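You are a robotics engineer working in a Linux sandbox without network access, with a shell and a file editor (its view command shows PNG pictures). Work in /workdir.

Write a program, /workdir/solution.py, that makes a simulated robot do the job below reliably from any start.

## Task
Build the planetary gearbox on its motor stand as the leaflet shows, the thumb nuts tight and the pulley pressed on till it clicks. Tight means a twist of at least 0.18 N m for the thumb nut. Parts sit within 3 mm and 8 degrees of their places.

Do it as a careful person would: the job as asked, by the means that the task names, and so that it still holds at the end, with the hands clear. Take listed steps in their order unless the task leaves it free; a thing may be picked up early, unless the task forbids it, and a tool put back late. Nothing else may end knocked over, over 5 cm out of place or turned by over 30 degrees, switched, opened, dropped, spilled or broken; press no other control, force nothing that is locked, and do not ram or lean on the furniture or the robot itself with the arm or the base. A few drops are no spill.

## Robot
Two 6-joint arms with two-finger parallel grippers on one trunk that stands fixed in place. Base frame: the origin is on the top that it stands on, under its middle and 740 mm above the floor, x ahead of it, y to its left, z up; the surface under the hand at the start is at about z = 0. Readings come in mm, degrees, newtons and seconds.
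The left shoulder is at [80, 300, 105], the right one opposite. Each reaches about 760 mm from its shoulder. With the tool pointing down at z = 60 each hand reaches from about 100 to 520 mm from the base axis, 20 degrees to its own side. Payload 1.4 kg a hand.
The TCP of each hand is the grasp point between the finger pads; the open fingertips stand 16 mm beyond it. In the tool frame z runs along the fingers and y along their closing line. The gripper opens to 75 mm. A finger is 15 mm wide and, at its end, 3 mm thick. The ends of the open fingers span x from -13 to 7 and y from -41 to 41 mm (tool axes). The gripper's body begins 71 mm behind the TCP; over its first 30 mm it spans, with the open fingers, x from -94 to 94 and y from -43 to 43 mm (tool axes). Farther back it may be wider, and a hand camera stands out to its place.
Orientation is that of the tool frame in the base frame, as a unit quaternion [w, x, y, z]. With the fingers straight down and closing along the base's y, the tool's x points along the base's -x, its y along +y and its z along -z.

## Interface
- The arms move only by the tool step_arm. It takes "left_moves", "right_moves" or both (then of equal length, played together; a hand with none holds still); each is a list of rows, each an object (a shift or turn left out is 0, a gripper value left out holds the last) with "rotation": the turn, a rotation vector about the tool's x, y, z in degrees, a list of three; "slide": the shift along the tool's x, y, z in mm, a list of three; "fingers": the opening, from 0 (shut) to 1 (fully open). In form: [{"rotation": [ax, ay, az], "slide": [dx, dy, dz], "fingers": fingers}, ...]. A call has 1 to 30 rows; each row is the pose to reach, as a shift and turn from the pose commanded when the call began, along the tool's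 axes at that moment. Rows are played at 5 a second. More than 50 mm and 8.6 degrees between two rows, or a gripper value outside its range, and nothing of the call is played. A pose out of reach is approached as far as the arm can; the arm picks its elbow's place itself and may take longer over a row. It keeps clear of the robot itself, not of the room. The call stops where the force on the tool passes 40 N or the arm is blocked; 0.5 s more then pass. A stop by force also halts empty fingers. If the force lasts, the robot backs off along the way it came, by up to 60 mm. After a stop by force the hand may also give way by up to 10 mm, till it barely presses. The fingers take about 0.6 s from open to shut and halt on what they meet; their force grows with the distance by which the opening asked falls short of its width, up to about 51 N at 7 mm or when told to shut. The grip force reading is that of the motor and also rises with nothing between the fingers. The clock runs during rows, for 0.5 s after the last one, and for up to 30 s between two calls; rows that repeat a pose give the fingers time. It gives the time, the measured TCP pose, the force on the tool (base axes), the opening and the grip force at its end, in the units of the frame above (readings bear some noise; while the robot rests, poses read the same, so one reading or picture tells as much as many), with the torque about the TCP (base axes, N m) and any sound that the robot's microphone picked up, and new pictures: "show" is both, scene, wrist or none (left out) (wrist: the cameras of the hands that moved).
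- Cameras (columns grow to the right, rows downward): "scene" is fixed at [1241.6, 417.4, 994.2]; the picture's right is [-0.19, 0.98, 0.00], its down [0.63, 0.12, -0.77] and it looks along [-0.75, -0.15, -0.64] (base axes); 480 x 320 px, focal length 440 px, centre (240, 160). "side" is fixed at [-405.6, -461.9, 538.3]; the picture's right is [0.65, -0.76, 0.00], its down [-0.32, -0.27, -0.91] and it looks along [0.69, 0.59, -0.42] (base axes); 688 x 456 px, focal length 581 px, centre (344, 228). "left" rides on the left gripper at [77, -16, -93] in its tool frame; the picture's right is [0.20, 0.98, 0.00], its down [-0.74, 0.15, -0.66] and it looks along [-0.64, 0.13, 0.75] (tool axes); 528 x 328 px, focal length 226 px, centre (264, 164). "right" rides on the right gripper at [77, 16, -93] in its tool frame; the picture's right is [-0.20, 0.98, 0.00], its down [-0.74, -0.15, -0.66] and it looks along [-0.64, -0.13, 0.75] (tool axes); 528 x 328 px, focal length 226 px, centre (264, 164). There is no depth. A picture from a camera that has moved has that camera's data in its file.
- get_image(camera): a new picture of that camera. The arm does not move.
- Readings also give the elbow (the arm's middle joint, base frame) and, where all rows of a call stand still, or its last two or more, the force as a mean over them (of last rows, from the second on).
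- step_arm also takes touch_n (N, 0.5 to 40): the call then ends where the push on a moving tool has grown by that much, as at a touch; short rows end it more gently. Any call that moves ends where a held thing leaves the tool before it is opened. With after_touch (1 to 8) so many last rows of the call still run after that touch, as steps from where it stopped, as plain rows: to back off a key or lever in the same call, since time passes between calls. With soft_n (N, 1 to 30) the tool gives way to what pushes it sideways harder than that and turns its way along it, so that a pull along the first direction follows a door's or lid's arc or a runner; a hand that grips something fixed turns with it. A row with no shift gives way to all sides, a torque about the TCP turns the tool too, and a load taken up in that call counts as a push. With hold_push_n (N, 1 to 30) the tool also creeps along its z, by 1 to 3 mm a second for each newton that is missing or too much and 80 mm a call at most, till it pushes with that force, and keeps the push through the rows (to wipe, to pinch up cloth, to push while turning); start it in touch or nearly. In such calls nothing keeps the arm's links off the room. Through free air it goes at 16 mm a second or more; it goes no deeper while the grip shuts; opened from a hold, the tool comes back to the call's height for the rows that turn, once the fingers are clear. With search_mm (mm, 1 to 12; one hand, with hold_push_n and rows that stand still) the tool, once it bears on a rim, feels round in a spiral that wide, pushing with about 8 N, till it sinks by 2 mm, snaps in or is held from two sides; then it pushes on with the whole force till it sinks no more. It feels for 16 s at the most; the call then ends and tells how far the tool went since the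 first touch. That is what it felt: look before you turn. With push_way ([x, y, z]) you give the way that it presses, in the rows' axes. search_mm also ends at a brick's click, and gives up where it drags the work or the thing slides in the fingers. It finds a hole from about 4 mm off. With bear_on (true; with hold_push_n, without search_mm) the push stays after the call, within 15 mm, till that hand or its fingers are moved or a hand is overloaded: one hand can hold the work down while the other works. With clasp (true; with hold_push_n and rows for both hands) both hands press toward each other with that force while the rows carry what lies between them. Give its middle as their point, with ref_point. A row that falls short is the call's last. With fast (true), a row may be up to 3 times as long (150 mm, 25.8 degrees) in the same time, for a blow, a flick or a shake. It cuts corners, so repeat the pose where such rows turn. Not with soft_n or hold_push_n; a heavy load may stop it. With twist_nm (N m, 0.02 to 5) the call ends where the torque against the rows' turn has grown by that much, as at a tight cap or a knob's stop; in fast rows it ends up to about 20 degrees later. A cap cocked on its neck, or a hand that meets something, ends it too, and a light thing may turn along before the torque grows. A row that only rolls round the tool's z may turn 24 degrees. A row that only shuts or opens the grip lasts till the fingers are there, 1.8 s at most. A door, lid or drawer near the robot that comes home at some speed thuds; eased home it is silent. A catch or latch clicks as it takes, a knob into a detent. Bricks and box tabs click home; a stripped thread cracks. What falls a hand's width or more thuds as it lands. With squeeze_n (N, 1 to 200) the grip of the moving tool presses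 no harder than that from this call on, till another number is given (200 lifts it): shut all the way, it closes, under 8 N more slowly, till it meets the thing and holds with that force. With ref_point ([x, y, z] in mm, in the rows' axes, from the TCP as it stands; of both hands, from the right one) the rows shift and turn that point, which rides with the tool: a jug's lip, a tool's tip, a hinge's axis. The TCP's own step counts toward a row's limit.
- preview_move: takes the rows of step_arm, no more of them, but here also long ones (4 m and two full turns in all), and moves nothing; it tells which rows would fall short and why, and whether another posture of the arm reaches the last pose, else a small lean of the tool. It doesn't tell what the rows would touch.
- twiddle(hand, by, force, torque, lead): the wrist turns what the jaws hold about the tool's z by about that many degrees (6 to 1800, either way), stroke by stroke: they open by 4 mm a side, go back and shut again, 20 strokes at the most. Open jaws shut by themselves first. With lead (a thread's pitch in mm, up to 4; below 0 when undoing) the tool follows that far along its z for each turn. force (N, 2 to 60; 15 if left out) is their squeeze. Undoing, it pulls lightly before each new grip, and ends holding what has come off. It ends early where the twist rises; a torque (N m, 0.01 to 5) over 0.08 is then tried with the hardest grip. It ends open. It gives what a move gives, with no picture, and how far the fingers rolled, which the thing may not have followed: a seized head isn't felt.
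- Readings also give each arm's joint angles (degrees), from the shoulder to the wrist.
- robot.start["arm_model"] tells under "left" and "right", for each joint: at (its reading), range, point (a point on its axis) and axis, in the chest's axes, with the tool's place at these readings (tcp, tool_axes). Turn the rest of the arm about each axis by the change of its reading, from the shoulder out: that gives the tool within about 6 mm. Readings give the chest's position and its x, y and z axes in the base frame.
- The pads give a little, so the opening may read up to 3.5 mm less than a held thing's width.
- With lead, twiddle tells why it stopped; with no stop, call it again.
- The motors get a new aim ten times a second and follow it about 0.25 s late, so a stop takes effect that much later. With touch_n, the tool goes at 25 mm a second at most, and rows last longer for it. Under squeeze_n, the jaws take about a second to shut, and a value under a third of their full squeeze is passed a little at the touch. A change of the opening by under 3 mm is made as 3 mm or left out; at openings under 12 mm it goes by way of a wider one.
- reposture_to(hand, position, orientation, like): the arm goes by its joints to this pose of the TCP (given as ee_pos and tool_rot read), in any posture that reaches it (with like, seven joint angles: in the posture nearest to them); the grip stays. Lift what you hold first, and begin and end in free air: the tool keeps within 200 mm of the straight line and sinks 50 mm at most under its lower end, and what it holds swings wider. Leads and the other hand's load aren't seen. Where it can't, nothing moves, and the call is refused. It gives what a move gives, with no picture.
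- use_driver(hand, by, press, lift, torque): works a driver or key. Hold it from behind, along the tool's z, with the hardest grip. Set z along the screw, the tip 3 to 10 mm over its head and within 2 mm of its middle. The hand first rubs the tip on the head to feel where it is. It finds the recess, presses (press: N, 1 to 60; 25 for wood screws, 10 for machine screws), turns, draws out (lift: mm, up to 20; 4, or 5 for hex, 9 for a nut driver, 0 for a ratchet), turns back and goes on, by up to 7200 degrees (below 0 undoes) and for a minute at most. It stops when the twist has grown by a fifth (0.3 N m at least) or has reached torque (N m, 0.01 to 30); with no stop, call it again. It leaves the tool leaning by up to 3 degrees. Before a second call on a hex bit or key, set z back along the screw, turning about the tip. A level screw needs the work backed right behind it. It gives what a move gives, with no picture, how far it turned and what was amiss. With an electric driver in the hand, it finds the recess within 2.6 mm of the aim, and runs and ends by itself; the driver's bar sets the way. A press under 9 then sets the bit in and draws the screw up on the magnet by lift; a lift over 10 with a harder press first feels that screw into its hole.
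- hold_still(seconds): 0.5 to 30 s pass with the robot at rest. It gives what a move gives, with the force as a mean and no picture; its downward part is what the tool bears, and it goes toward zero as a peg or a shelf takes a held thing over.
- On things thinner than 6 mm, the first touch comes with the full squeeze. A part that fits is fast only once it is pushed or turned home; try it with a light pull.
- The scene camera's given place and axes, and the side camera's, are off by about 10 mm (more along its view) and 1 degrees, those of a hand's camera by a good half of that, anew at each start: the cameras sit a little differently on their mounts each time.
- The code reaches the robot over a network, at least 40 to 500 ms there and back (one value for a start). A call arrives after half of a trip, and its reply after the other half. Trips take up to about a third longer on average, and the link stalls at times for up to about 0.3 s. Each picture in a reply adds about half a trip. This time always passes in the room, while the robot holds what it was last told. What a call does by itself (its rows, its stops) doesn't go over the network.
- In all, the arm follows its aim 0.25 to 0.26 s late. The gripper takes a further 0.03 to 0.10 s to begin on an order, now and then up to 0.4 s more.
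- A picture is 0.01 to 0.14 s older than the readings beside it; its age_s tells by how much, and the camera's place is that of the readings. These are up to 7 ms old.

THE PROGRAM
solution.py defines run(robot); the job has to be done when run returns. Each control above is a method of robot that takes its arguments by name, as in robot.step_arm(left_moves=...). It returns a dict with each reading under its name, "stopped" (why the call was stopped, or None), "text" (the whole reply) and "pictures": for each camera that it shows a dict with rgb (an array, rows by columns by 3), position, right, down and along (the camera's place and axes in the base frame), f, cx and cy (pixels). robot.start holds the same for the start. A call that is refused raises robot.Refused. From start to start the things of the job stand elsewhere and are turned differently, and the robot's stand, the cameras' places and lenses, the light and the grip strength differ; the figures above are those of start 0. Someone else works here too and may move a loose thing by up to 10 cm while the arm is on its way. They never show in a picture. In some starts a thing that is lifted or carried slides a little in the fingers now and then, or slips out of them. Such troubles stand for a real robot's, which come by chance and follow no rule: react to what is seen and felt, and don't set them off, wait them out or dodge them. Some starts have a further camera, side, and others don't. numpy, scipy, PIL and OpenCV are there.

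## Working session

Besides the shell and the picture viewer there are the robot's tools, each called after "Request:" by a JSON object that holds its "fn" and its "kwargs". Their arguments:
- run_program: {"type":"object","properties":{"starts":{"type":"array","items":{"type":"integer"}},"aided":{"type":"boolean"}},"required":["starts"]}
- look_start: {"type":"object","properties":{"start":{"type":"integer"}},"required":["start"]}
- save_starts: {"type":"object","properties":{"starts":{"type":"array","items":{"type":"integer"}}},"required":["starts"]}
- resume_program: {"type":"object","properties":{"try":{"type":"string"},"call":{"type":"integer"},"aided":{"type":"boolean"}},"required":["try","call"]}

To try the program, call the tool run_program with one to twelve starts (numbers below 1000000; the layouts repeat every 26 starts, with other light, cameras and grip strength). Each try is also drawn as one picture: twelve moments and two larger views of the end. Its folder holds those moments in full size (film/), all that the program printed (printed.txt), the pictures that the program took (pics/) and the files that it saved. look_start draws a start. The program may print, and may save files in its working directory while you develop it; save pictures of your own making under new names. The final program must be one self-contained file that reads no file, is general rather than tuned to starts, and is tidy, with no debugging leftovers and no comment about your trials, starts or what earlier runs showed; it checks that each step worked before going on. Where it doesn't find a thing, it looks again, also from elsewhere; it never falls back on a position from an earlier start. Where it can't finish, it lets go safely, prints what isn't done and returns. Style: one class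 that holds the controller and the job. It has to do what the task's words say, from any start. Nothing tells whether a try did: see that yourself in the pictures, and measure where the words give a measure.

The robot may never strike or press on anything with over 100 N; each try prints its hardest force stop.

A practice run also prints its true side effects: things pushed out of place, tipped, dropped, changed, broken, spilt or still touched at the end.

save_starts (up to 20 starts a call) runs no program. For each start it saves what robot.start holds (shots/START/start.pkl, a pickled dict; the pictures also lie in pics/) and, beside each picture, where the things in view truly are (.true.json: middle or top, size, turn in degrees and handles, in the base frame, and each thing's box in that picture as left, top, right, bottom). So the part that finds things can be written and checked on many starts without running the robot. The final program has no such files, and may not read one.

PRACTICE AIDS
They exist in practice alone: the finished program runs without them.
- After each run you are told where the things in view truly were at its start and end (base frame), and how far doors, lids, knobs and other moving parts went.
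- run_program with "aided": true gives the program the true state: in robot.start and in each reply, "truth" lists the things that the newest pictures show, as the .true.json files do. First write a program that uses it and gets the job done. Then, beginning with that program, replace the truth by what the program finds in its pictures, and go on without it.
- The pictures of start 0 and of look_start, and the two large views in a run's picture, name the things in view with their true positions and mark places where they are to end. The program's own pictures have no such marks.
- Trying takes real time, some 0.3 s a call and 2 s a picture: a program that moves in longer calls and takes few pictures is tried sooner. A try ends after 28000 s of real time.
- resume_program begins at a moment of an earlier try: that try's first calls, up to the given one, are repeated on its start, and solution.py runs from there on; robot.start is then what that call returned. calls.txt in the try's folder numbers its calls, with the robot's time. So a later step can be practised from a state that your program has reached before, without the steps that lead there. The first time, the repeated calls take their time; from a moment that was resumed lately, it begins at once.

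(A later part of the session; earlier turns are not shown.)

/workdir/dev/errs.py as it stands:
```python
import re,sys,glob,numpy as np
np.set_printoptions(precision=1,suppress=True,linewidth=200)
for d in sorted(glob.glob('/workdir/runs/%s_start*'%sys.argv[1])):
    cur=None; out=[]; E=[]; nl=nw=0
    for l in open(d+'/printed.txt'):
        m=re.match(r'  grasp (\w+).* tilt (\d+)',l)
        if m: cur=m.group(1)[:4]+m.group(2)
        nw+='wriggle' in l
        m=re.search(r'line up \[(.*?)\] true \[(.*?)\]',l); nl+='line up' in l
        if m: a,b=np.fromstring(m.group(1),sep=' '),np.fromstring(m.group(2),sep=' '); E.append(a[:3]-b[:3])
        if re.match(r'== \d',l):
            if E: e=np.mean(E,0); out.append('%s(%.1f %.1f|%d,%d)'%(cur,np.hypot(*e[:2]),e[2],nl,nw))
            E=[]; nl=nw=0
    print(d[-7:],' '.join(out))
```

```bash
cd /workdir && cat runs/032_start0/printed.txt | cut -c1-230 | head -230
```

```text
20 bear(414,2)[9 -] carr(325,624)[6 -1] carr(99,612)[6 -0] cove(428,119)[9 -0] gear(30,445)[7 -0] nut(103,-80) nut(213,-2) nut(242,-207) outp(176,501)[6 -0] plan(182,-103)[9 -] plan(182,68)[8 -] plan(280,77)[9 -] plan(303,-173)[9 
== survey call 24 t=45 real 28 cpu 10
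  grasp carrier left at [ 99. 612.] cost 1.9 tilt 0 direct True q [-79.  23.  95.  61.  91. -26.]
    width 60.9 inhand [ 0.1   0.19 -0.26 -0.19  0.06 -0.28]
    #38 line up [-0.26  0.09  6.34 -0.07  0.28  0.07] true [0.19 0.55 5.   0.  ]
    #39 sink -1.7 [ 0.18  0.46  0.78 -0.09 -0.29  0.08] 
    #40 sink -3.0 [ 0.09  0.28  0.77 -0.02 -0.2   0.08] 
    #41 seen [-0.4   0.2   0.82 -0.04 -0.09  0.16] true [-0.44 -0.23  0.    0.  ]
    #45 free [-0.42  0.11  0.84  0.4  -0.11  0.29] true [-0.44 -0.23  0.    0.  ]
  TRUE stand [259.76 211.8 ] -111.0 carr(-0.0 -0.5 56.0 y-60 t0)
== 01 call 45 t=92 real 63 cpu 15
  grasp sun right at [ 285. -267.] cost 8.7 tilt 0 direct False q [  2.   2. 123.  52.  88.  32.]
    width 32.8 inhand [-0.19 -0.51  0.52 -0.18 -0.01  0.19]
  grasp sun left at [141.   9.] cost 0.9 tilt 0 direct True q [ 73.  19. 103.  57.  89.  -8.]
    width 33.0 inhand [-0.09 -0.07  1.04 -0.01 -0.04  0.19]
    #81 line up [ 1.33  0.05 16.69 -0.04 -0.17 -0.08] true [ 1.02 -0.42 16.5  -1.  ]
    #83 line up [-0.46  0.68 15.82 -0.04  0.02 -0.1 ] true [-0.27  0.15 16.5  -1.  ]
    #85 line up [ 0.17  0.82 15.91  0.12 -0.11  0.15] true [ 0.66  0.51 16.5   0.  ]
    #87 line up [ 0.28  1.32 17.87  0.53 -0.08  0.02] true [ 0.31  1.44 17.5   0.  ]
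    #89 line up [-0.95 -0.72 15.53 -0.39  0.3   0.19] true [-1.2  -0.21 15.5   0.  ]
    #90 sink 7.5 [-0.29 -0.35  5.78  0.    0.17 -0.05] 
    #91 sink -2.2 [ 0.14 -0.01  0.05  0.25  0.11 -0.28] 
    #92 sink -3.0 [ 0.2  -0.07 -0.03  0.06 -0.06 -0.28] 
    #93 seen [ 0.21 -0.53  0.03  0.07 -0.01 -0.5 ] true [-0.27  0.15  0.5  -1.  ]
    #97 free [ 0.5  -0.55  0.25 -0.13 -0.11 -0.37] true [-0.27  0.15  0.5   0.  ]
  TRUE stand [259.76 211.8 ] -111.0 carr(-0.4 0.8 56.0 y-57 t0) sun(-0.3 0.2 61.0 y0 t0)
== 02 call 97 t=198 real 153 cpu 24
  grasp planet left at [279.  77.] cost 0.5 tilt 0 direct True q [ 40.  20. 102.  58.  89.  31.]
    width 33.0 inhand [ 0.9  -0.11 -0.08  0.26 -0.03  0.36]
    #111 line up [-0.65 -0.32 21.89 -0.1  -0.02 -0.21] true [-1.67 -0.68 22.7  -1.21]
    #113 line up [ 0.6   0.89 21.16  0.03  0.03 -0.12] true [-0.64  1.3  21.7  -0.21]
    #115 line up [-0.42  0.19 20.54  0.17  0.01  0.13] true [-1.45  0.72 21.7  -0.21]
    #116 sink 12.5 [ 0.6  -0.15 13.34 -0.04 -0.24  0.13] 
    #117 sink 5.3 [-0.33  1.42  5.95  0.13  0.03  0.12] 
    #118 sink -2.1 [ 0.8   0.34 -0.58  0.05 -0.32 -0.03] 
    #119 sink -3.0 [-0.12  0.32 -0.26 -0.18 -0.35 -0.03] 
    #120 seen [ 0.13 -0.01 -0.35 -0.1  -0.42 -0.54] true [-0.28 -0.06  0.7  -1.21]
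    #124 free [ 0.47 -0.12 -0.98 -0.23 -0.22 -0.99] true [-0.28 -0.06  0.7  -1.21]
  TRUE stand [259.76 211.8 ] -111.0 carr(-0.0 0.0 56.0 y-56 t0) sun(-0.3 0.2 61.0 y7 t0) plan(13.1 26.7 61.0 y-15 t0)
== 03 call 124 t=252 real 210 cpu 29
  grasp planet left at [181.  69.] cost 0.4 tilt 0 direct True q [ 60.  10. 113.  55.  89.  -1.]
    width 33.0 inhand [ 0.11 -0.38 -0.18 -0.08  0.13 -0.08]
    #138 line up [-0.6   0.1  21.56 -0.07  0.01 -0.09] true [-1.46 -0.39 22.7  -0.9 ]
    #140 line up [-0.61  0.49 21.4   0.15  0.07  0.03] true [-1.22  1.   22.7  -0.9 ]
    #142 line up [-0.05  0.13 21.19  0.25  0.02  0.06] true [-0.07 -0.64 22.7  -0.9 ]
    #143 sink 13.2 [ 0.5   0.02 13.39  0.06 -0.16  0.15] 
    #144 sink 5.4 [ 0.25  0.12  5.29 -0.09 -0.24  0.05] 
    #145 sink -2.7 [-0.72 -0.63 -0.49 -0.33  0.34  0.05] 
    #146 sink -3.0 [-1.2   0.05 -0.61  0.02  0.57  0.31] 
    #147 seen [-0.25  0.06 -0.46  0.05  0.5   2.39] true [-0.33 -0.08  0.7   2.1 ]
    #151 free [-0.21  0.01 -0.46 -0.07  0.23  1.91] true [-0.33 -0.08  0.7   2.1 ]
  TRUE stand [259.76 211.8 ] -111.0 carr(-0.0 -0.4 56.0 y-59 t0) sun(-0.3 0.2 61.0 y3 t0) plan(14.4 26.1 61.0 y12 t0) plan(-30.0 -0.5 61.0 y-15 t0)
== 04 call 151 t=311 real 279 cpu 37
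  grasp planet left at [329. -40.] cost 1.4 tilt 0 direct True q [45. 38. 74. 67. 89. 87.]
    width 33.0 inhand [ 0.15 -0.12 -1.06  0.01 -0.15  0.16]
    #165 line up [ 0.29 -1.2  21.5  -0.11 -0.21 -0.33] true [ 0.65 -2.14 21.7  -0.7 ]
    #167 line up [ 0.44  0.16 22.18  0.02 -0.11  0.03] true [ 0.86 -0.74 22.7   0.3 ]
    #169 line up [-0.12  0.14 20.97  0.06  0.13 -0.19] true [-0.53 -0.53 21.7  -0.7 ]
    #170 sink 13.0 [ 0.24 -0.44 12.74 -0.07 -0.27  0.16] 
    #171 sink 4.7 [ 0.27 -0.84  4.04  0.05 -0.04  0.28] 
    #172 sink -3.0 [-0.69 -0.97  0.14 -0.58  0.04 -0.17] 
    #173 seen [-0.72 -0.66  0.24 -0.52  0.08 -0.08] true [ 0.68 -0.34  0.7  -1.71]
    #177 free [-0.56 -0.56  0.24 -0.22  0.04 -0.5 ] true [ 0.68 -0.34  0.7  -1.71]
  TRUE stand [259.76 211.8 ] -111.0 carr(-0.0 -0.1 56.0 y-57 t0) sun(-0.3 0.2 61.0 y6 t0) plan(13.1 26.7 61.0 y14 t0) plan(15.7 -24.8 61.0 y-15 t0) plan(-30.6 -1.8 61.0 y14 t0)
== 05 call 177 t=366 real 348 cpu 43
  grasp ring left at [324. 404.] cost 2.4 tilt 10 direct True q [-20.  15. 104.  57.  99.  63.]
    width 9.2 inhand [ 0.88  0.05  0.15 -0.04 -0.12 -0.14]
   look 69 BAD ['planet 0.40 c1.00 s2 e0.5 x1.0']
    #191 line up [ 0.72 -0.31 67.21  0.26  0.2  -0.01] true [ 0.84  0.05 67.    0.  ]
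    #193 line up [ 1.    0.15 68.58 -0.18 -0.16 -0.22] true [ 0.84  0.05 68.    0.  ]
    #195 line up [-0.08  1.01 68.53  0.04  0.05 -0.07] true [ 0.    1.19 68.    0.  ]
    #197 line up [-0.7  -0.7  68.38  0.07  0.02 -0.  ] true [-0.31 -0.78 68.    0.  ]
    #199 line up [-0.07 -0.52 69.08 -0.19  0.12 -0.21] true [-0.31 -0.78 69.    0.  ]
    #200 sink 61.0 [ 0.39  0.43 60.54 -0.12 -0.13  0.02] 
    #201 sink 52.5 [-0.1   0.27 52.71 -0.14 -0.26  0.14] 
    #202 sink 44.7 [ 0.74  0.02 45.41 -0.23 -0.13  0.13] 
    #203 sink 37.4 [ 0.42  0.03 37.5  -0.21 -0.03  0.13] 
    #204 sink 29.5 [ 0.98 -0.56 29.48  0.03 -0.08  0.15] 
    #205 sink 21.5 [ 0.89 -0.09 21.65 -0.01 -0.2   0.38] 
    #206 sink 13.6 [ 0.99  0.26 12.94 -0.01 -0.2   0.38] 
    #207 sink 4.9 [ 0.33  0.31  4.35 -0.22 -0.17  0.25] 
    #208 sink -3.0 [ 0.47 -0.    0.34 -0.11 -0.31  0.14] 
   look 75 BAD ['stand 0.68 c0.47 s4 e0.2 x1.1']
    #209 seen [ 0.33  0.39  0.28 -0.06 -0.46 -0.18] true [-0.15  0.21  0.    0.  ]
   look 76 BAD ['stand 0.66 c0.51 s2 e0.3 x1.0']
    #213 free [ 0.24  0.27  0.08 -0.17 -0.05 -0.57] true [-0.15  0.21  0.    0.  ]
  TRUE stand [260.76 211.8 ] -111.0 carr(-0.0 -0.2 56.0 y-58 t0) sun(-0.3 0.2 61.0 y6 t0) plan(14.4 26.1 61.0 y11 t0) plan(16.1 -25.7 61.0 y10 t0) ring(-0.1 -0.2 56.0 y0 t0) plan(-29.6 -1.5 61.0 y10 t0)
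== 06 call 213 t=452 real 474 cpu 51
  grasp geared plate left at [ 30. 445.] cost 1.2 tilt 0 direct True q [-84. -26. 142.  62.  90. -77.]
    width 33.0 inhand [ 0.5  -0.49  0.13 -0.23  0.1  -0.21]
    #227 line up [-0.    0.79  6.37  0.24  0.03 -0.21] true [-0.84  0.98  7.2  -0.  ]
    #229 line up [ 0.53  1.09  6.36  0.28 -0.08  0.05] true [ 0.1  1.3  6.2 -0. ]
    #231 line up [-0.19  0.2   7.22  0.06  0.08 -0.12] true [-0.52  0.03  7.2  -0.  ]
    #232 sink -0.8 [ 0.02 -0.85  0.31 -0.23 -0.1  -0.01] 
    #233 sink -3.0 [-0.94 -0.44 -0.39 -0.09  0.11 -0.12] 
    #234 seen [-0.44 -0.37 -0.29 -0.14 -0.01 -0.01] true [ 0.43  0.36  0.2  -0.  ]
    #238 free [-0.53 -0.17  0.01 -0.35 -0.3  -0.03] true [-0.52  0.03  0.2  -0.  ]
  TRUE stand [260.76 211.8 ] -111.0 carr(0.9 0.1 56.0 y-58 t0) sun(-0.3 0.2 61.0 y6 t0) plan(15.3 26.5 61.0 y11 t0) plan(16.1 -25.7 61.0 y11 t0) ring(-0.1 -0.2 56.0 y0 t0) gear(1.4 0.1 75.0 y-58 t0) plan(-29.1 -0.2 61.0 y11 t0)
== 07 call 238 t=506 real 548 cpu 59
  grasp carrier left at [325. 623.] cost 1.4 tilt 0 direct True q [-54.  37.  73.  69.  90.  61.]
    width 60.9 inhand [-0.58  1.33  2.6   0.4  -0.05 -0.58]
    #252 line up [-1.11 -1.23 22.53  0.02  0.34  0.14] true [-1.18 -0.28 20.7   0.03]
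    #254 line up [ 0.78 -0.44 21.58 -0.   -0.15 -0.12] true [ 0.34 -0.19 20.7  -0.97]
    #256 line up [ 0.63  1.03 21.83  0.04  0.15  0.1 ] true [ 0.71  2.06 20.7   0.03]
    #258 line up [-0.25 -0.12 21.37 -0.14 -0.04 -0.08] true [-0.44  0.44 19.7  -0.97]
    #259 sink 13.4 [-0.06  0.25 13.63  0.11  0.07 -0.24] 
    #260 sink 5.6 [ 0.92  0.65  6.48  0.19 -0.27  0.08] 
    #261 sink -1.5 [ 0.82 -0.38  1.21 -0.14 -0.11 -0.17] 
    #262 wriggle [ 1.41 -0.61  1.26 -0.16 -0.33 -0.32] 
    #263 wriggle [ 0.96 -0.61  1.16 -0.27 -0.2  -0.64] 
    #264 sink -3.0 [ 1.09 -0.15  1.2   0.05 -0.47 -0.16] 
    #265 seen [ 1.   -0.21  1.4   0.04 -0.52 -0.15] true [ 0.84  0.66 -0.3   0.03]
    #269 free [ 1.26 -0.57  1.78 -0.41 -0.42 -0.27] true [ 0.84  0.66 -0.3   0.03]
  TRUE stand [260.76 211.8 ] -111.0 carr(0.9 -0.0 56.0 y-59 t0) sun(-0.3 0.2 61.0 y6 t0) plan(15.3 26.5 61.0 y12 t0) plan(16.1 -25.7 61.0 y11 t0) ring(-0.1 -0.2 56.0 y0 t0) gear(1.5 0.2 75.0 y-59 t0) carr(1.4 1.3 79.0 y59 t0) plan
== 08 call 269 t=586 real 720 cpu 67
  grasp planet left at [ 180. -103.] cost 1.3 tilt 0 direct True q [66. 36. 77. 66. 88. 80.]
    width 33.0 inhand [-0.01  0.19  0.52 -0.    0.11  0.7 ]
    #283 line up [-0.82 -0.41 22.45 -0.19 -0.39 -0.28] true [-0.98 -0.01 23.7  -0.5 ]
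    #285 line up [-1.74 -0.86 20.83 -0.12  0.21 -0.12] true [-2.3  -0.53 22.7   0.5 ]
    #287 line up [-0.13 -0.02 21.41  0.03 -0.03  0.12] true [-0.58  0.9  22.7   0.5 ]
    #288 sink 13.4 [ 0.38  0.44 13.61  0.2  -0.04 -0.03] 
    #289 sink 5.6 [-0.39 -0.14  6.89  0.11 -0.11 -0.13] 
    #290 sink -1.1 [-0.54 -0.03 -1.2   0.07  0.15 -0.28] 
    #291 sink -3.0 [-0.11  0.26 -0.94 -0.31 -0.28 -0.12] 
    #292 seen [ 0.2  -0.12 -0.45 -0.27 -0.3  -0.19] true [ 0.85 -0.81  0.7   0.5 ]
    #296 free [ 0.38  0.08 -0.43  0.1  -0.33 -0.28] true [ 0.85 -0.81  0.7   0.5 ]
  TRUE stand [260.76 211.8 ] -111.0 carr(-0.0 -0.2 56.0 y-58 t0) sun(-0.3 0.2 61.0 y6 t0) plan(16.3 26.8 84.0 y-15 t0) plan(14.4 26.1 61.0 y12 t0) plan(16.1 -25.7 61.0 y12 t0) ring(-0.1 -0.2 56.0 y0 t0) gear(0.5 -0.2 75.0 y-58 t0)
== 09 call 296 t=641 real 875 cpu 71
  grasp planet left at [ 302. -174.] cost 5.4 tilt 15 direct True q [ 53.  60.  39.  77.  74. 100.]
    #303 down [-0.13 -0.09  1.77  0.04  0.16  0.01] 
    width 33.0 inhand [0.54 0.9  1.92 0.36 0.08 0.35]
    #311 line up [ 1.33  0.97 23.01  0.33 -0.23 -0.21] true [ 1.68  0.52 25.7  -0.42]
    #313 line up [-0.5   0.07 21.35  0.11  0.19  0.4 ] true [-0.95 -0.52 23.7   0.58]
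    #315 line up [ 0.04  0.24 21.58 -0.07  0.08 -0.23] true [-0.03 -0.92 24.7  -0.42]
    #316 sink 13.6 [ 0.05 -0.94 13.39  0.13 -0.07  0.19] 
    #317 sink 5.4 [ 0.45  0.17  6.63  0.12 -0.31 -0.19] 
    #318 sink -1.4 [-0.24 -0.38 -0.34 -0.02  0.06 -0.04] 
    #319 sink -3.0 [-0.44  0.49 -1.83  0.07  0.06 -0.21] 
    #320 seen [ 0.1   1.09 -1.76  0.14 -0.13 -0.02] true [-0.22 -0.1   0.7  -0.42]
    #324 free [ 0.1   1.06 -1.73  0.18 -0.01  0.06] true [-0.22 -0.1   0.7  -0.42]
  TRUE stand [260.76 211.8 ] -111.0 carr(0.9 0.1 56.0 y-58 t0) sun(-0.3 0.2 61.0 y6 t0) plan(16.3 26.8 84.0 y12 t0) plan(14.4 26.1 61.0 y12 t0) plan(16.1 -25.7 61.0 y11 t0) ring(-0.1 -0.2 56.0 y0 t0) gear(0.1 0.7 75.0 y-58 t0) car
== 10 call 324 t=701 real 1046 cpu 77
  grasp planet right at [ 418. -140.] cost 9.5 tilt 0 direct False q [ 30.  32.  85.  62.  88. -79.]
    width 33.0 inhand [ 0.17 -0.19 -0.09 -0.25 -0.26  0.02]
  grasp planet left at [140.  10.] cost 1.5 tilt 0 direct True q [ 65.   9. 116.  55.  89.  90.]
    width 33.0 inhand [-0.36  0.43  0.4  -0.05  0.22  0.03]
   look 123 BAD ['planet 0.37 c1.00 s0 e0.3 x1.3']
    #357 line up [-0.56 -0.22 21.03  0.01  0.11 -0.43] true [-0.84  0.35 22.7  -1.22]
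   look 124 BAD ['planet 0.38 c1.00 s1 e0.3 x1.3']
    #359 line up [ 0.26 -0.71 21.54 -0.1  -0.19  0.09] true [-0.26 -0.46 23.7  -0.22]
   look 125 BAD ['planet 0.37 c1.00 s0 e0.3 x1.3']
    #361 line up [-0.9   0.05 21.67  0.12  0.32 -0.15] true [-2.24  0.58 23.7  -1.22]
    #363 line up [ 0.42  0.54 21.32 -0.08 -0.17  0.04] true [-0.03  0.93 22.7  -0.22]
    #365 line up [ 0.   -1.13 22.1  -0.09  0.06 -0.13] true [-0.26 -0.46 23.7  -1.22]
    #366 sink 13.7 [ 0.03  0.08 13.27  0.05 -0.13  0.2 ] 
    #367 sink 5.3 [-0.39  0.28  4.76  0.4  -0.02  0.08] 
    #368 sink -3.0 [-0.03 -1.31 -1.24 -0.4   0.08  0.31] 
   look 128 BAD ['planet 0.29 c1.00 s1 e0.2 x1.4']
    #369 seen [-0.1  -1.08 -1.07 -0.41  0.1   0.22] true [ 0.29  0.09  0.7  -2.22]
   look 129 BAD ['planet 0.28 c1.00 s0 e0.2 x1.3']
    #373 free [ 0.39 -0.59 -1.13 -0.53  0.09 -1.55] true [ 0.29  0.09  0.7  -2.22]
  TRUE stand [260.76 211.8 ] -111.0 carr(0.9 0.1 56.0 y-58 t0) sun(-0.3 0.2 61.0 y6 t0) plan(15.0 27.4 84.0 y-15 t0) plan(14.0 27.1 61.0 y12 t0) plan(17.0 -25.3 61.0 y12 t0) ring(0.8 0.1 56.0 y0 t0) gear(1.1 1.1 75.0 y-58 t0) carr
== 11 call 373 t=803 real 1227 cpu 84
  grasp ring left at [185. 368.] cost 2.6 tilt 10 direct True q [-34. -17. 135.  56.  82. -62.]
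    width 9.2 inhand [-0.25 -0.06 -0.42  0.05  0.17 -0.16]
    #387 line up [ 0.9   0.09 44.43 -0.18 -0.15 -0.  ] true [ 0.54  0.43 43.5   0.  ]
   look 135 BAD ['planet 0.27 c1.00 s0 e0.2 x1.2']
    #389 line up [ 0.94  1.21 44.    0.14 -0.3  -0.01] true [ 0.39  1.84 43.5   0.  ]
   look 136 BAD ['planet 0.29 c1.00 s0 e0.2 x1.2']
    #391 line up [ 0.64  0.38 43.44  0.07 -0.12  0.09] true [-0.24  1.06 42.5   0.  ]
    #393 line up [ 0.58  0.96 43.87  0.11 -0.09 -0.01] true [-0.24  1.06 43.5   0.  ]
    #395 line up [ 0.15 -0.97 45.46 -0.34  0.29  0.13] true [-0.09 -0.35 44.5   0.  ]
    #396 sink 36.5 [ 0.03  0.26 37.01  0.11 -0.09 -0.31] 
    #397 sink 29.0 [-0.14  0.14 29.71 -0.05 -0.11 -0.18] 
    #398 sink 21.7 [ 0.3  -0.25 21.89 -0.13 -0.21 -0.28] 
    #399 sink 13.9 [ 0.33  0.29 13.96  0.03 -0.17 -0.17] 
    #400 sink 6.0 [ 0.32 -0.25  5.96 -0.03 -0.26 -0.04] 
    #401 sink -2.0 [-0.31  1.02  0.23  0.16  0.01 -0.17] 
    #402 sink -3.0 [-0.18  0.26  0.27  0.12  0.34 -0.08] 
    #403 seen [-0.62  0.32  0.43  0.14  0.34  0.24] true [-0.87  0.28 -0.5   0.  ]
    #407 free [-0.64  0.26  0.08  0.17 -0.04  0.4 ] true [-0.87  0.28  0.5   0.  ]
  TRUE stand [260.76 211.8 ] -111.0 carr(0.9 0.1 56.0 y-58 t0) sun(-0.3 0.2 61.0 y6 t0) plan(14.4 26.1 84.0 y13 t0) plan(14.0 27.1 61.0 y13 t0) plan(16.7 -24.4 61.0 y13 t0) ring(-0.1 -0.2 56.0 y0 t0) gear(0.1 0.7 75.0 y-58 t0) car
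== 12 call 407 t=878 real 1539 cpu 92
  grasp output plate left at [177. 501.] cost 0.7 tilt 0 direct True q [-53.   1. 119.  59.  90. -39.]
    width 13.4 inhand [-0.16  0.55  0.41  0.04 -0.16 -0.25]
    #421 line up [ 0.13  0.03  6.29  0.1  -0.29  0.21] true [ 0.   0.   7.2 -0. ]
    #422 sink -1.7 [ 0.5  -0.18 -0.13 -0.3  -0.2  -0.26] 
    #423 sink -3.0 [ 0.26 -0.17 -0.33 -0.38  0.01 -0.04] 
    #424 seen [-0.39  0.11 -0.35 -0.3   0.1  -0.38] true [0.  0.  0.2 0. ]
    #428 free [-0.47  0.32  0.07 -0.14  0.09 -0.34] true [0.  0.  0.2 0. ]
  TRUE stand [260.76 211.8 ] -111.0 carr(0.5 1.1 56.0 y-58 t0) sun(-0.3 0.2 61.0 y6 t0) plan(15.3 26.5 84.0 y14 t0) plan(14.0 27.1 61.0 y13 t0) plan(16.7 -24.4 61.0 y13 t0) ring(-0.1 -0.2 56.0 y0 t0) gear(1.0 1.0 75.0 y-57 t0) car
== 13 call 428 t=920 real 1648 cpu 95
  grasp cover left at [427. 118.] cost 1.1 tilt 0 direct True q [20. 38. 74. 67. 89. 58.]
    width 40.9 inhand [-0.06  0.06  0.46  0.11  0.25 -0.01]
    #442 line up [ 0.51  0.58 19.45  0.13  0.03 -0.02] true [ 0.35  0.09 19.    0.  ]
    #444 line up [ 0.14  0.02 20.74  0.11  0.03  0.13] true [ 0.35  0.09 20.    0.  ]
    #445 sink 12.0 [ 0.52 -0.6  12.12  0.11  0.03 -0.1 ] 
    #446 sink 4.1 [ 0.72  0.18  4.2  -0.03 -0.18  0.13] 
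    #447 sink -3.0 [-0.73 -0.1   0.37 -0.19 -0.51  0.02] 
    #448 seen [-0.83  0.24  0.45 -0.21 -0.49 -0.15] true [-0.64  0.25  0.    0.  ]
    #452 free [-0.94  0.14  0.35 -0.01  0.1  -0.24] true [-0.64  0.25  0.    0.  ]
  TRUE stand [260.76 211.8 ] -111.0 carr(0.5 1.1 56.0 y-58 t0) sun(-0.3 0.2 61.0 y6 t0) plan(15.3 26.5 84.0 y14 t0) plan(14.0 27.1 61.0 y13 t0) plan(16.7 -24.4 61.0 y13 t0) ring(0.8 0.1 56.0 y0 t0) gear(1.0 1.0 75.0 y-57 t0) carr(
== 14 call 452 t=967 real 1773 cpu 99
  grasp nut left at [212.  -2.] cost 0.7 tilt 0 direct True q [56. 23. 98. 59. 89. 49.]
    width 24.4 inhand [-0.98  0.14 -0.43  0.06  0.38  0.33]
    #467 line up [ 0.23 -0.29 15.63 -0.1   0.04  0.13] 
    #469 line up [-1.26  0.71 14.4   0.07  0.    0.24] 
    #471 line up [-0.63  0.08 15.78 -0.01  0.29  0.2 ] 
    #473 line up [ 0.31 -0.14 15.66 -0.2  -0.05  0.2 ] 
    #474 sink 7.0 [ 0.11 -0.57  6.85  0.07 -0.07 -0.06] 
    #475 sink 3.0 [ 0.6  -0.98  5.85 -0.34 -0.09  0.45] 
    #476 seen [ 1.01 -0.54  5.96 -0.27 -0.02  1.15] 
    #480 free [ 1.17 -0.48  5.65 -0.13  0.06 -0.11] 
    #480 strokes left tilt 10 span 220  
    #486 stroke 0 [-0.8 -1.9 -0.8]  true [([257.0, 202.0, 61.0], 69.0, 0)]
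    #488 stroke 220 [ 1.8  1.5 -0.9]  true [([257.0, 202.0, 61.0], 68.0, 0)]
    #490 stroke 0 [ 0.3 -1.1 -0.6]  true [([257.0, 202.0, 61.0], 68.0, 0)]
    #492 stroke 220 [ 1.2  0.6 -0.2]  true [([257.0, 202.0, 61.0], 68.0, 0)]
    #494 stroke 0 [0.5 0.4 0.7]  true [([257.0, 202.0, 61.0], 68.0, 0)]
    #496 stroke 220 [-0.  -0.3  0.4]  true [([257.0, 202.0, 61.0], 68.0, 0)]
    #498 stroke 0 [-0.7  0.6 -0.8]  true [([257.0, 202.0, 61.0], 68.0, 0)]
    #500 stroke 220 [ 0.7 -0.6 -0.5]  true [([257.0, 202.0, 61.0], 68.0, 0)]
    #502 stroke 0 [ 0.8 -0.2 -0.2]  true [([257.0, 202.0, 61.0], 68.0, 0)]
    #504 stroke 220 [-0.8  0.5 -0.1]  true [([257.0, 202.0, 61.0], 68.0, 0)]
    #506 stroke 0 [ 0.1 -0.2  0. ]  true [([257.0, 202.0, 61.0], 68.0, 0)]
    #508 stroke 220 [-1.   0.7  0.2]  true [([257.0, 202.0, 61.0], 68.0, 0)]
    #510 stroke 0 [-0.1  0.3 -0.1]  true [([257.0, 202.0, 61.0], 68.0, 0)]
    #512 stroke 220 [-0.3 -0.4  0.3]  true [([257.0, 202.0, 61.0], 68.0, 0)]
    #514 stroke 0 [-0.1 -1.3  0.7]  true [([257.0, 202.0, 61.0], 68.0, 0)]
    #516 stroke 220 [-0.7  1.3  0.8]  true [([257.0, 202.0, 61.0], 68.0, 0)]
```

```bash
cd /workdir && grep -v "stroke [0-9]" runs/032_start0/printed.txt | cut -c1-330 | tail -42; for s in 0 2 6 16 24; do echo "---- $s"; grep -E "stroke|twists" runs/032_start$s/printed.txt | python3 -c "
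import sys,re
out=[]
for l in sys.stdin:
    if 'strokes' in l: print(' '.join(out)); out=[l.split('strokes')[1].strip()+':']; continue
    m=re.search(r'\(\[([-\d.]+), ([-\d.]+), 61.0\], ([-\d.]+)',l)
    y=m.group(3) if m else '?'
    if 'twists' in l: out.append('T['+' '.join('%.2f'%float(x) for x in re.search(r'twists \[(.*?)\]',l).group(1).split(','))+'] '+(m.group(1)+','+m.group(2)+' ' if m else '')+y)
    elif 'stroke 0' not in l: out.append(y[:-2])
print(' '.join(out))"; done
```

```text
   look 261 BAD ['planet 0.30 c1.00 s1 e0.2 x1.4']
    #723 line up [-0.52  0.15 25.21 -0.07 -0.09  0.  ] true [-1.81  1.1  27.   -0.85]
   look 262 BAD ['planet 0.31 c1.00 s1 e0.2 x1.4']
    #725 line up [-0.8   1.02 27.07  0.13 -0.15  0.11] true [-2.99  1.87 28.   -0.74]
   look 263 BAD ['planet 0.34 c1.00 s1 e0.2 x1.4']
    #727 line up [ 0.48  0.55 27.74  0.05  0.04 -0.12] true [-0.83  1.31 29.   -0.98]
   look 264 BAD ['planet 0.35 c1.00 s1 e0.2 x1.4']
    #729 line up [-0.25 -0.54 26.69 -0.14 -0.07  0.13] true [-1.6   0.12 28.   -0.74]
    #730 sink 18.7 [-0.01 -0.19 18.68 -0.13  0.03 -0.01] 
    #731 sink 15.0 [ 1.03 -0.05 14.85 -0.05 -0.32  0.25] 
   look 265 BAD ['planet 0.33 c1.00 s0 e0.2 x1.5']
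    #732 seen [ 0.81 -0.45 15.01 -0.06 -0.32  0.06] true [-0.62  0.33 16.   -0.68]
   look 266 BAD ['planet 0.36 c1.00 s1 e0.2 x1.3']
    #736 free [-0.14 -0.28  3.76 -0.09 -0.54  0.1 ] true [-0.62  0.33  3.   -0.6 ]
    #743 press [-1.6, 1.3, 17.8] [257.  207.2 134.5]  
    #744 press [0.8, 1.5, 25.7] [256.9 207.3 133.8]  
    #745 press [-1.0, 1.6, 29.1] [256.3 208.  130.4]  
    #746 press [-0.6, 1.4, 33.1] [256.2 207.3 130.3]  
    #747 press [-0.5, 2.2, 34.6] [256.2 207.4 130.2]  
    #750 pushed [-0.05 -0.22 -0.12  0.2  -0.1  -0.  ] true [-0.62  0.33  0.   -0.77]
  TRUE stand [255.77 209.36] -117.0 carr(0.1 0.1 56.0 y-58 t0) sun(-0.7 -0.1 61.0 y7 t0) plan(14.3 25.5 84.0 y14 t0) plan(13.9 26.4 61.0 y12 t0) plan(15.6 -25.5 61.0 y13 t0) ring(-0.2 -0.4 56.0 y0 t0) gear(-0.1 -0.4 75.0 y-58 t0) carr(0.1 -0.3 79.0 y-60 t0) plan(-29.7 -0.3 84.0 y14 t0) plan(-30.2 -1.7 61.0 y11 t0) plan(15.2 -26.
== 18 call 750 t=1561 real 5265 cpu 159
  grasp pulley left at [70. 63.] cost 2.2 tilt 15 direct True q [ 69.   8. 119.  61.  76.  47.]
    width 38.9 inhand [-1.45  0.58  0.4   0.13  0.15  0.29]
    #765 line up [ 0.97  0.34 17.04 -0.02 -0.2   0.02] 
   look 275 BAD ['planet 0.40 c1.00 s0 e0.2 x1.2']
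    #767 line up [-0.07  0.47 18.15 -0.35  0.12 -0.24] 
   look 276 BAD ['planet 0.40 c1.00 s0 e0.2 x1.2']
    #769 line up [ 0.    0.09 17.52  0.32 -0.19  0.17] 
    #770 sink 9.5 [-0.07 -0.18  9.54  0.04 -0.18 -0.12] 
    #771 sink 6.0 [ 0.78 -0.83  5.95 -0.08 -0.13  0.07] 
    #773 press [2.3, 1.1, 16.4] [249.3 210.1 137.8]  
   #774 t=1614 step_arm {'heard': 'snap'}
    #774 press [1.9, 0.5, 23.1] [248.  209.8 133.4]  
   look 277 BAD ['planet 0.36 c1.00 s0 e0.2 x1.3']
    #776 seen [ 0.48  0.09 -1.45  0.08 -0.38  0.18] 
   look 278 BAD ['planet 0.38 c1.00 s0 e0.2 x1.1']
    #780 free [ 0.47 -0.08 -1.48 -0.15 -0.74  0.15] 
  TRUE stand [255.77 209.36] -117.0 carr(0.1 0.1 56.0 y-58 t0) sun(-0.7 -0.1 61.0 y6 t0) plan(14.3 25.5 84.0 y14 t0) plan(13.9 26.4 61.0 y12 t0) plan(15.6 -25.5 61.0 y13 t0) ring(-0.2 -0.4 56.0 y0 t0) gear(-0.1 -0.4 75.0 y-58 t0) carr(0.1 -0.3 79.0 y-60 t0) plan(-29.7 -0.3 84.0 y13 t0) plan(-30.2 -1.7 61.0 y12 t0) plan(15.2 -26.
== 19 call 780 t=1622 real 5519 cpu 166
  TRUE stand [255.77 209.36] -117.0 carr(0.1 0.1 56.0 y-58 t0) sun(-0.7 -0.1 61.0 y6 t0) plan(14.3 25.5 84.0 y14 t0) plan(13.9 26.4 61.0 y12 t0) plan(15.6 -25.5 61.0 y13 t0) ring(-0.2 -0.4 56.0 y0 t0) gear(-0.1 -0.4 75.0 y-58 t0) carr(0.1 -0.3 79.0 y-60 t0) plan(-29.7 -0.3 84.0 y13 t0) plan(-30.2 -1.7 61.0 y12 t0) plan(15.2 -26.
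END built 19 real 5701
---- 0

left tilt 10 span 220: 68 68 68 68 68 68 68 68 68 68 68 T[0.00 0.31 0.37 0.43] 258.0,202.0 68.0
left tilt 0 span 245: 68 68 68 68 68 68 68 68 68 67 T[0.00 0.27 0.31 0.47] 257.0,203.0 67.0
left tilt 10 span 220: 67 67 67 66 66 66 66 65 65 64 63 T[0.00 0.29 0.36 0.53] 251.0,200.0 63.0
---- 2

left tilt 10 span 220: 87 87 86 86 86 86 86 86 86 86 85 T[0.00 0.31 0.45] 377.0,92.0 85.0
left tilt 10 span 170: 85 85 85 85 85 85 85 85 85 85 85 85 85 85 T[0.00 0.28 0.30 0.34 0.32 0.31 0.36 0.34 0.45] 377.0,91.0 85.0
left tilt 10 span 160: 85 85 85 85 85 86 86 86 86 86 86 86 86 86 86 T[0.00 0.23 0.32 0.41] 379.0,93.0 86.0
---- 6

left tilt 10 span 220: -41 -41 -41 -41 -41 -41 -41 -41 -41 -41 -41 T[0.00 0.24 0.32 0.41] 305.0,167.0 -41.0
left tilt 10 span 220: -42 -42 -42 -43 -43 -43 -43 -43 -43 -44 -44 T[0.00 0.32 0.35 0.49] 303.0,165.0 -44.0
left tilt 10 span 220: -44 -44 -44 -44 -44 -44 -44 -44 -44 -44 -45 T[0.00 0.25 0.40 0.29 0.33 0.47] 304.0,165.0 -45.0
---- 16

left tilt 10 span 170: 160 160 160 160 160 160 160 160 160 160 160 160 160 160 T[0.00 0.39 0.44] 426.0,133.0 155.0
left tilt 10 span 165: 155 155 155 155 154 154 154 154 153 153 153 152 152 150 146 T[0.00 0.49 0.55] 419.0,133.0 146.0
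left tilt 20 span 110: 146 146 146 146 146 146 146 146 146 146 146 146 146 146 146 146 146 146 146 146 143 141 T[0.00 0.49 0.44] 423.0,135.0 135.0
---- 24

left tilt 10 span 165: -88 -87 -87 -87 -87 -87 -87 -87 -87 -87 -87 -87 -87 -88 -88 T[0.00 0.24 0.29 0.39 0.38] 409.0,88.0 -91.0
left tilt 10 span 165: -91 -92 -92 -93 -93 -94 -94 -94 -95 -97 -97 -98 -98 -99 -100 T[0.00 0.29 0.43 0.48] 400.0,89.0 -100.0
left tilt 30 span 125: -100 -100 -100 -100 -100 -100 -100 -100 -100 -100 -101 -101 -101 -101 -101 -101 -101 -101 -101 T[0.00 0.31 0.42] 401.0,88.0 -101.0
```

```bash
cd /workdir && python3 dev/errs.py 032; for s in 0 2 3 6 8 14 16 24; do echo "--- $s"; grep -E "^Step|arm would|Stopped|END" runs/032_start$s/printed.txt | cut -c1-260 | head -14; done
```

```text
_start0 carr0(0.6 1.3|1,0) sun0(0.1 -0.1|5,0) plan0(1.1 -0.8|3,0) plan0(0.6 -1.3|3,0) plan0(0.8 -0.5|3,0) ring10(0.0 0.4|5,0) gear0(0.5 -0.2|3,0) carr0(0.7 1.4|4,2) plan0(0.7 -1.5|3,0) plan15(0.7 -2.7|3,0) plan0(0.7 -1.8|5,0) ring10(0.7 0.7|5,0) outp0(0.1 -0.9|1,0) cove0(0.2 0.6|2,0) bear10(1.7 -1.3|4,0)
start14 carr0(0.7 0.8|3,0)
start16 carr0(0.4 0.9|22,8) sun10(0.3 0.1|15,6) plan10(0.3 -1.4|2,2) plan10(0.2 -1.1|5,0) plan20(0.7 -0.8|3,2) ring20(0.4 0.2|4,0) gear0(0.5 -0.7|5,0) carr10(0.5 0.5|5,0) plan30(0.5 -1.3|5,0) plan15(0.4 -1.3|5,3) plan10(0.5 -1.4|5,1) ring20(0.2 0.2|5,1) outp10(0.8 -0.2|4,2) cove10(0.5 0.5|5,0)
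_start2 carr0(0.6 1.1|4,1) sun0(0.6 -0.1|5,0) plan0(1.3 -1.8|3,0) plan0(1.0 -2.4|2,1) plan10(0.9 -2.0|4,0) ring10(1.1 0.4|5,0) gear0(0.0 -0.6|1,0) carr10(0.1 -0.2|5,0) plan0(1.8 -2.6|5,0) plan10(1.9 -3.4|19,0) plan0(0.9 -1.6|15,0) ring10(1.2 0.3|2,0) outp0(0.3 -0.2|3,0) cove30(0.5 0.8|10,0)
start24 carr0(0.2 1.1|5,0) sun10(0.3 -0.5|2,0) plan10(0.5 -0.8|5,0) plan10(0.4 -1.1|2,0) plan10(0.8 -1.2|4,0) ring20(0.3 0.4|5,0) gear10(0.3 -0.7|3,0) carr10(0.4 0.1|5,0) plan30(0.4 -1.0|4,0) plan30(0.5 -1.2|2,0) plan30(0.7 -1.0|2,0) ring20(0.3 0.2|4,2) outp10(0.7 -0.2|5,1) cove30(0.7 0.5|18,7) bear15(0.6 -0.2|4,3)
_start3 carr20(0.2 1.0|10,8) sun10(0.1 0.1|7,2) plan0(0.5 -0.8|2,0) plan0(0.6 -0.9|4,0) plan0(0.2 -1.4|1,1) ring10(0.1 0.5|4,0) gear30(0.2 -0.6|2,0) carr0(0.4 0.6|18,12) plan0(1.0 -1.6|4,0) plan0(0.6 -1.4|4,0)
_start6 carr30(0.6 1.3|8,4) sun0(0.8 -0.0|3,0) plan0(1.1 -1.9|2,0) plan0(0.6 -2.0|4,0) plan0(1.1 -1.4|2,0) ring10(1.0 0.6|4,0) gear0(0.7 0.0|5,0) carr0(0.3 1.2|5,0) plan0(0.8 -2.2|1,0) plan0(2.1 -2.7|5,0) plan0(1.2 -2.5|1,0) ring20(0.7 0.6|4,0) outp0(0.9 -0.1|5,0) cove0(0.3 0.4|5,0) bear0(0.2 0.3|5,0)
_start8 carr0(0.3 0.7|20,12) sun0(0.6 0.2|3,1) plan0(0.4 -1.5|4,2) plan0(0.6 -1.6|5,0) plan0(0.4 -1.1|5,0) ring10(0.8 0.5|4,0) gear0(1.0 -0.1|1,0) carr0(0.4 -0.0|3,1) plan10(0.6 -1.4|3,0) plan30(0.5 -1.3|2,0)
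--- 0
Step 18: the bearing is not where it was seen.
END built 19 real 5701
--- 2
Step 2: the sun is not where it was seen.
   #147 t=287 step_arm {'stopped': "stopped in row 16 (left hand): the arm was blocked (arm near the robot's body); the commanded pose is now the measured one", 'left hand out of reach, approached as far as the arm can': "row 15 (row 15: the arm would meet the
Step 3: the arm was stopped: stopped in row 16 (left hand): the arm was blocked (arm near the robot's body); the commanded pose is now the measured one.
Step 10: the planet does not sit in its place.
Step 10: the planet does not sit in its place.
Step 10: the planet does not sit in its place.
Step 10: the planet does not sit in its place.
Step 11: the planet is not seen in the fingers.
Step 11: the planet is not seen in the fingers.
Step 11: the planet is not seen in the fingers.
Step 11: the planet is not seen in the fingers.
Step 11: the planet is not seen in the fingers.
Step 11: the planet is not seen in the fingers.
   #1047 t=2067 step_arm {'right hand out of reach, approached as far as the arm can': "row 5 (row 5: the arm would meet the robot's body; short by 4.0 mm and 3.0 degrees)", 'stops so far': 1}
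--- 3
Step 1: the carrier does not go into its seat.
Step 8: the carrier is not where it was seen.
Step 8: the carrier does not go into its seat.
   #480 t=1238 step_arm {'left hand out of reach, approached as far as the arm can': "row 2 (row 2: the arm would meet the robot's body; short by 3.0 mm and 2.0 degrees)"}
Step 11: the arm was stopped: None.
Step 11: the arm was stopped: stopped in row 2 (left hand): the arm was blocked (arm near the robot's body); the commanded pose is now the measured one.
Step 11: the arm was stopped: stopped in row 4 (left hand): the arm was blocked (arm near the robot's body); the commanded pose is now the measured one.
   #488 t=1255 step_arm {'left hand out of reach, approached as far as the arm can': "row 24 (row 24: the arm would meet the robot's body; short by 6.0 mm and 0.0 degrees)", 'stops so far': 2}
Step 11: the arm was stopped: None.
   #492 t=1262 step_arm {'left hand out of reach, approached as far as the arm can': "row 4 (row 4: the arm would meet the robot's body; short by 1.0 mm and 8.0 degrees)", 'stops so far': 2}
Step 11: the arm was stopped: None.
   #496 t=1272 step_arm {'left hand out of reach, approached as far as the arm can': "row 17 (row 17: the arm would meet the robot's body; short by 6.0 mm and 2.0 degrees)", 'stops so far': 2}
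Step 11: the arm was stopped: None.
   #503 t=1286 step_arm {'left hand out of reach, approached as far as the arm can': "row 2 (row 2: the arm would meet the robot's body; short by 7.0 mm and 4.0 degrees)", 'stops so far': 2}
--- 6
END built 19 real 6358
--- 8
Step 1: the carrier does not go into its seat.
Step 1: the carrier does not go into its seat.
   #175 t=529 step_arm {'left hand out of reach, approached as far as the arm can': "row 1 (row 1: the arm would meet the robot's body; short by 3.0 mm and 2.0 degrees)"}
Step 2: the arm was stopped: None.
   #183 t=546 step_arm {'left hand out of reach, approached as far as the arm can': "row 1 (row 1: the arm would meet the robot's body; short by 3.0 mm and 1.0 degrees)"}
Step 2: the arm was stopped: None.
   #453 t=1278 step_arm {'right hand out of reach, approached as far as the arm can': "row 18 (row 18: the arm would meet the robot's body; short by 24.0 mm and 4.0 degrees)"}
Step 10: the arm was stopped: None.
   #455 t=1280 step_arm {'right hand out of reach, approached as far as the arm can': "row 1 (row 1: the arm would meet the robot's body; short by 4.0 mm and 1.0 degrees)"}
Step 10: the arm was stopped: None.
Step 10: no clear way was found for the left arm.
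   #490 t=1373 step_arm {'right hand out of reach, approached as far as the arm can': "row 16 (row 16: the arm would meet the robot's body; short by 15.0 mm and 4.0 degrees)"}
Step 11: the arm was stopped: None.
   #494 t=1380 step_arm {'right hand out of reach, approached as far as the arm can': "row 2 (row 2: the arm would meet the robot's body; short by 14.0 mm and 8.0 degrees)"}
--- 14
Step 2: the sun is not seen in the fingers.
Step 2: the sun is not seen in the fingers.
Step 2: the sun is not seen in the fingers.
Step 2: the sun is not seen in the fingers.
Step 2: the sun is not seen in the fingers.
Step 2: the sun is not seen in the fingers.
Step 2: the sun is not seen in the fingers.
END built 1 real 196
--- 16
Step 1: the carrier does not go into its seat.
Step 2: the sun does not go into its seat.
Step 11: the planet is not where it was seen.
Step 15: the nut does not go into its seat.
END built 17 real 8270
--- 24
Step 14: the cover does not go into its seat.
   #580 t=1245 step_arm {'right hand out of reach, approached as far as the arm can': "row 6 (row 6: the arm would meet the robot's body; short by 8.0 mm and 0.0 degrees)"}
Step 16: the arm was stopped: None.
   #687 t=1439 step_arm {'right hand out of reach, approached as far as the arm can': "row 8 (row 8: the arm would meet the robot's body; short by 27.0 mm and 0.0 degrees)"}
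Step 17: the arm was stopped: None.
Step 18: the bearing is not where it was seen.
END built 18 real 7978
```

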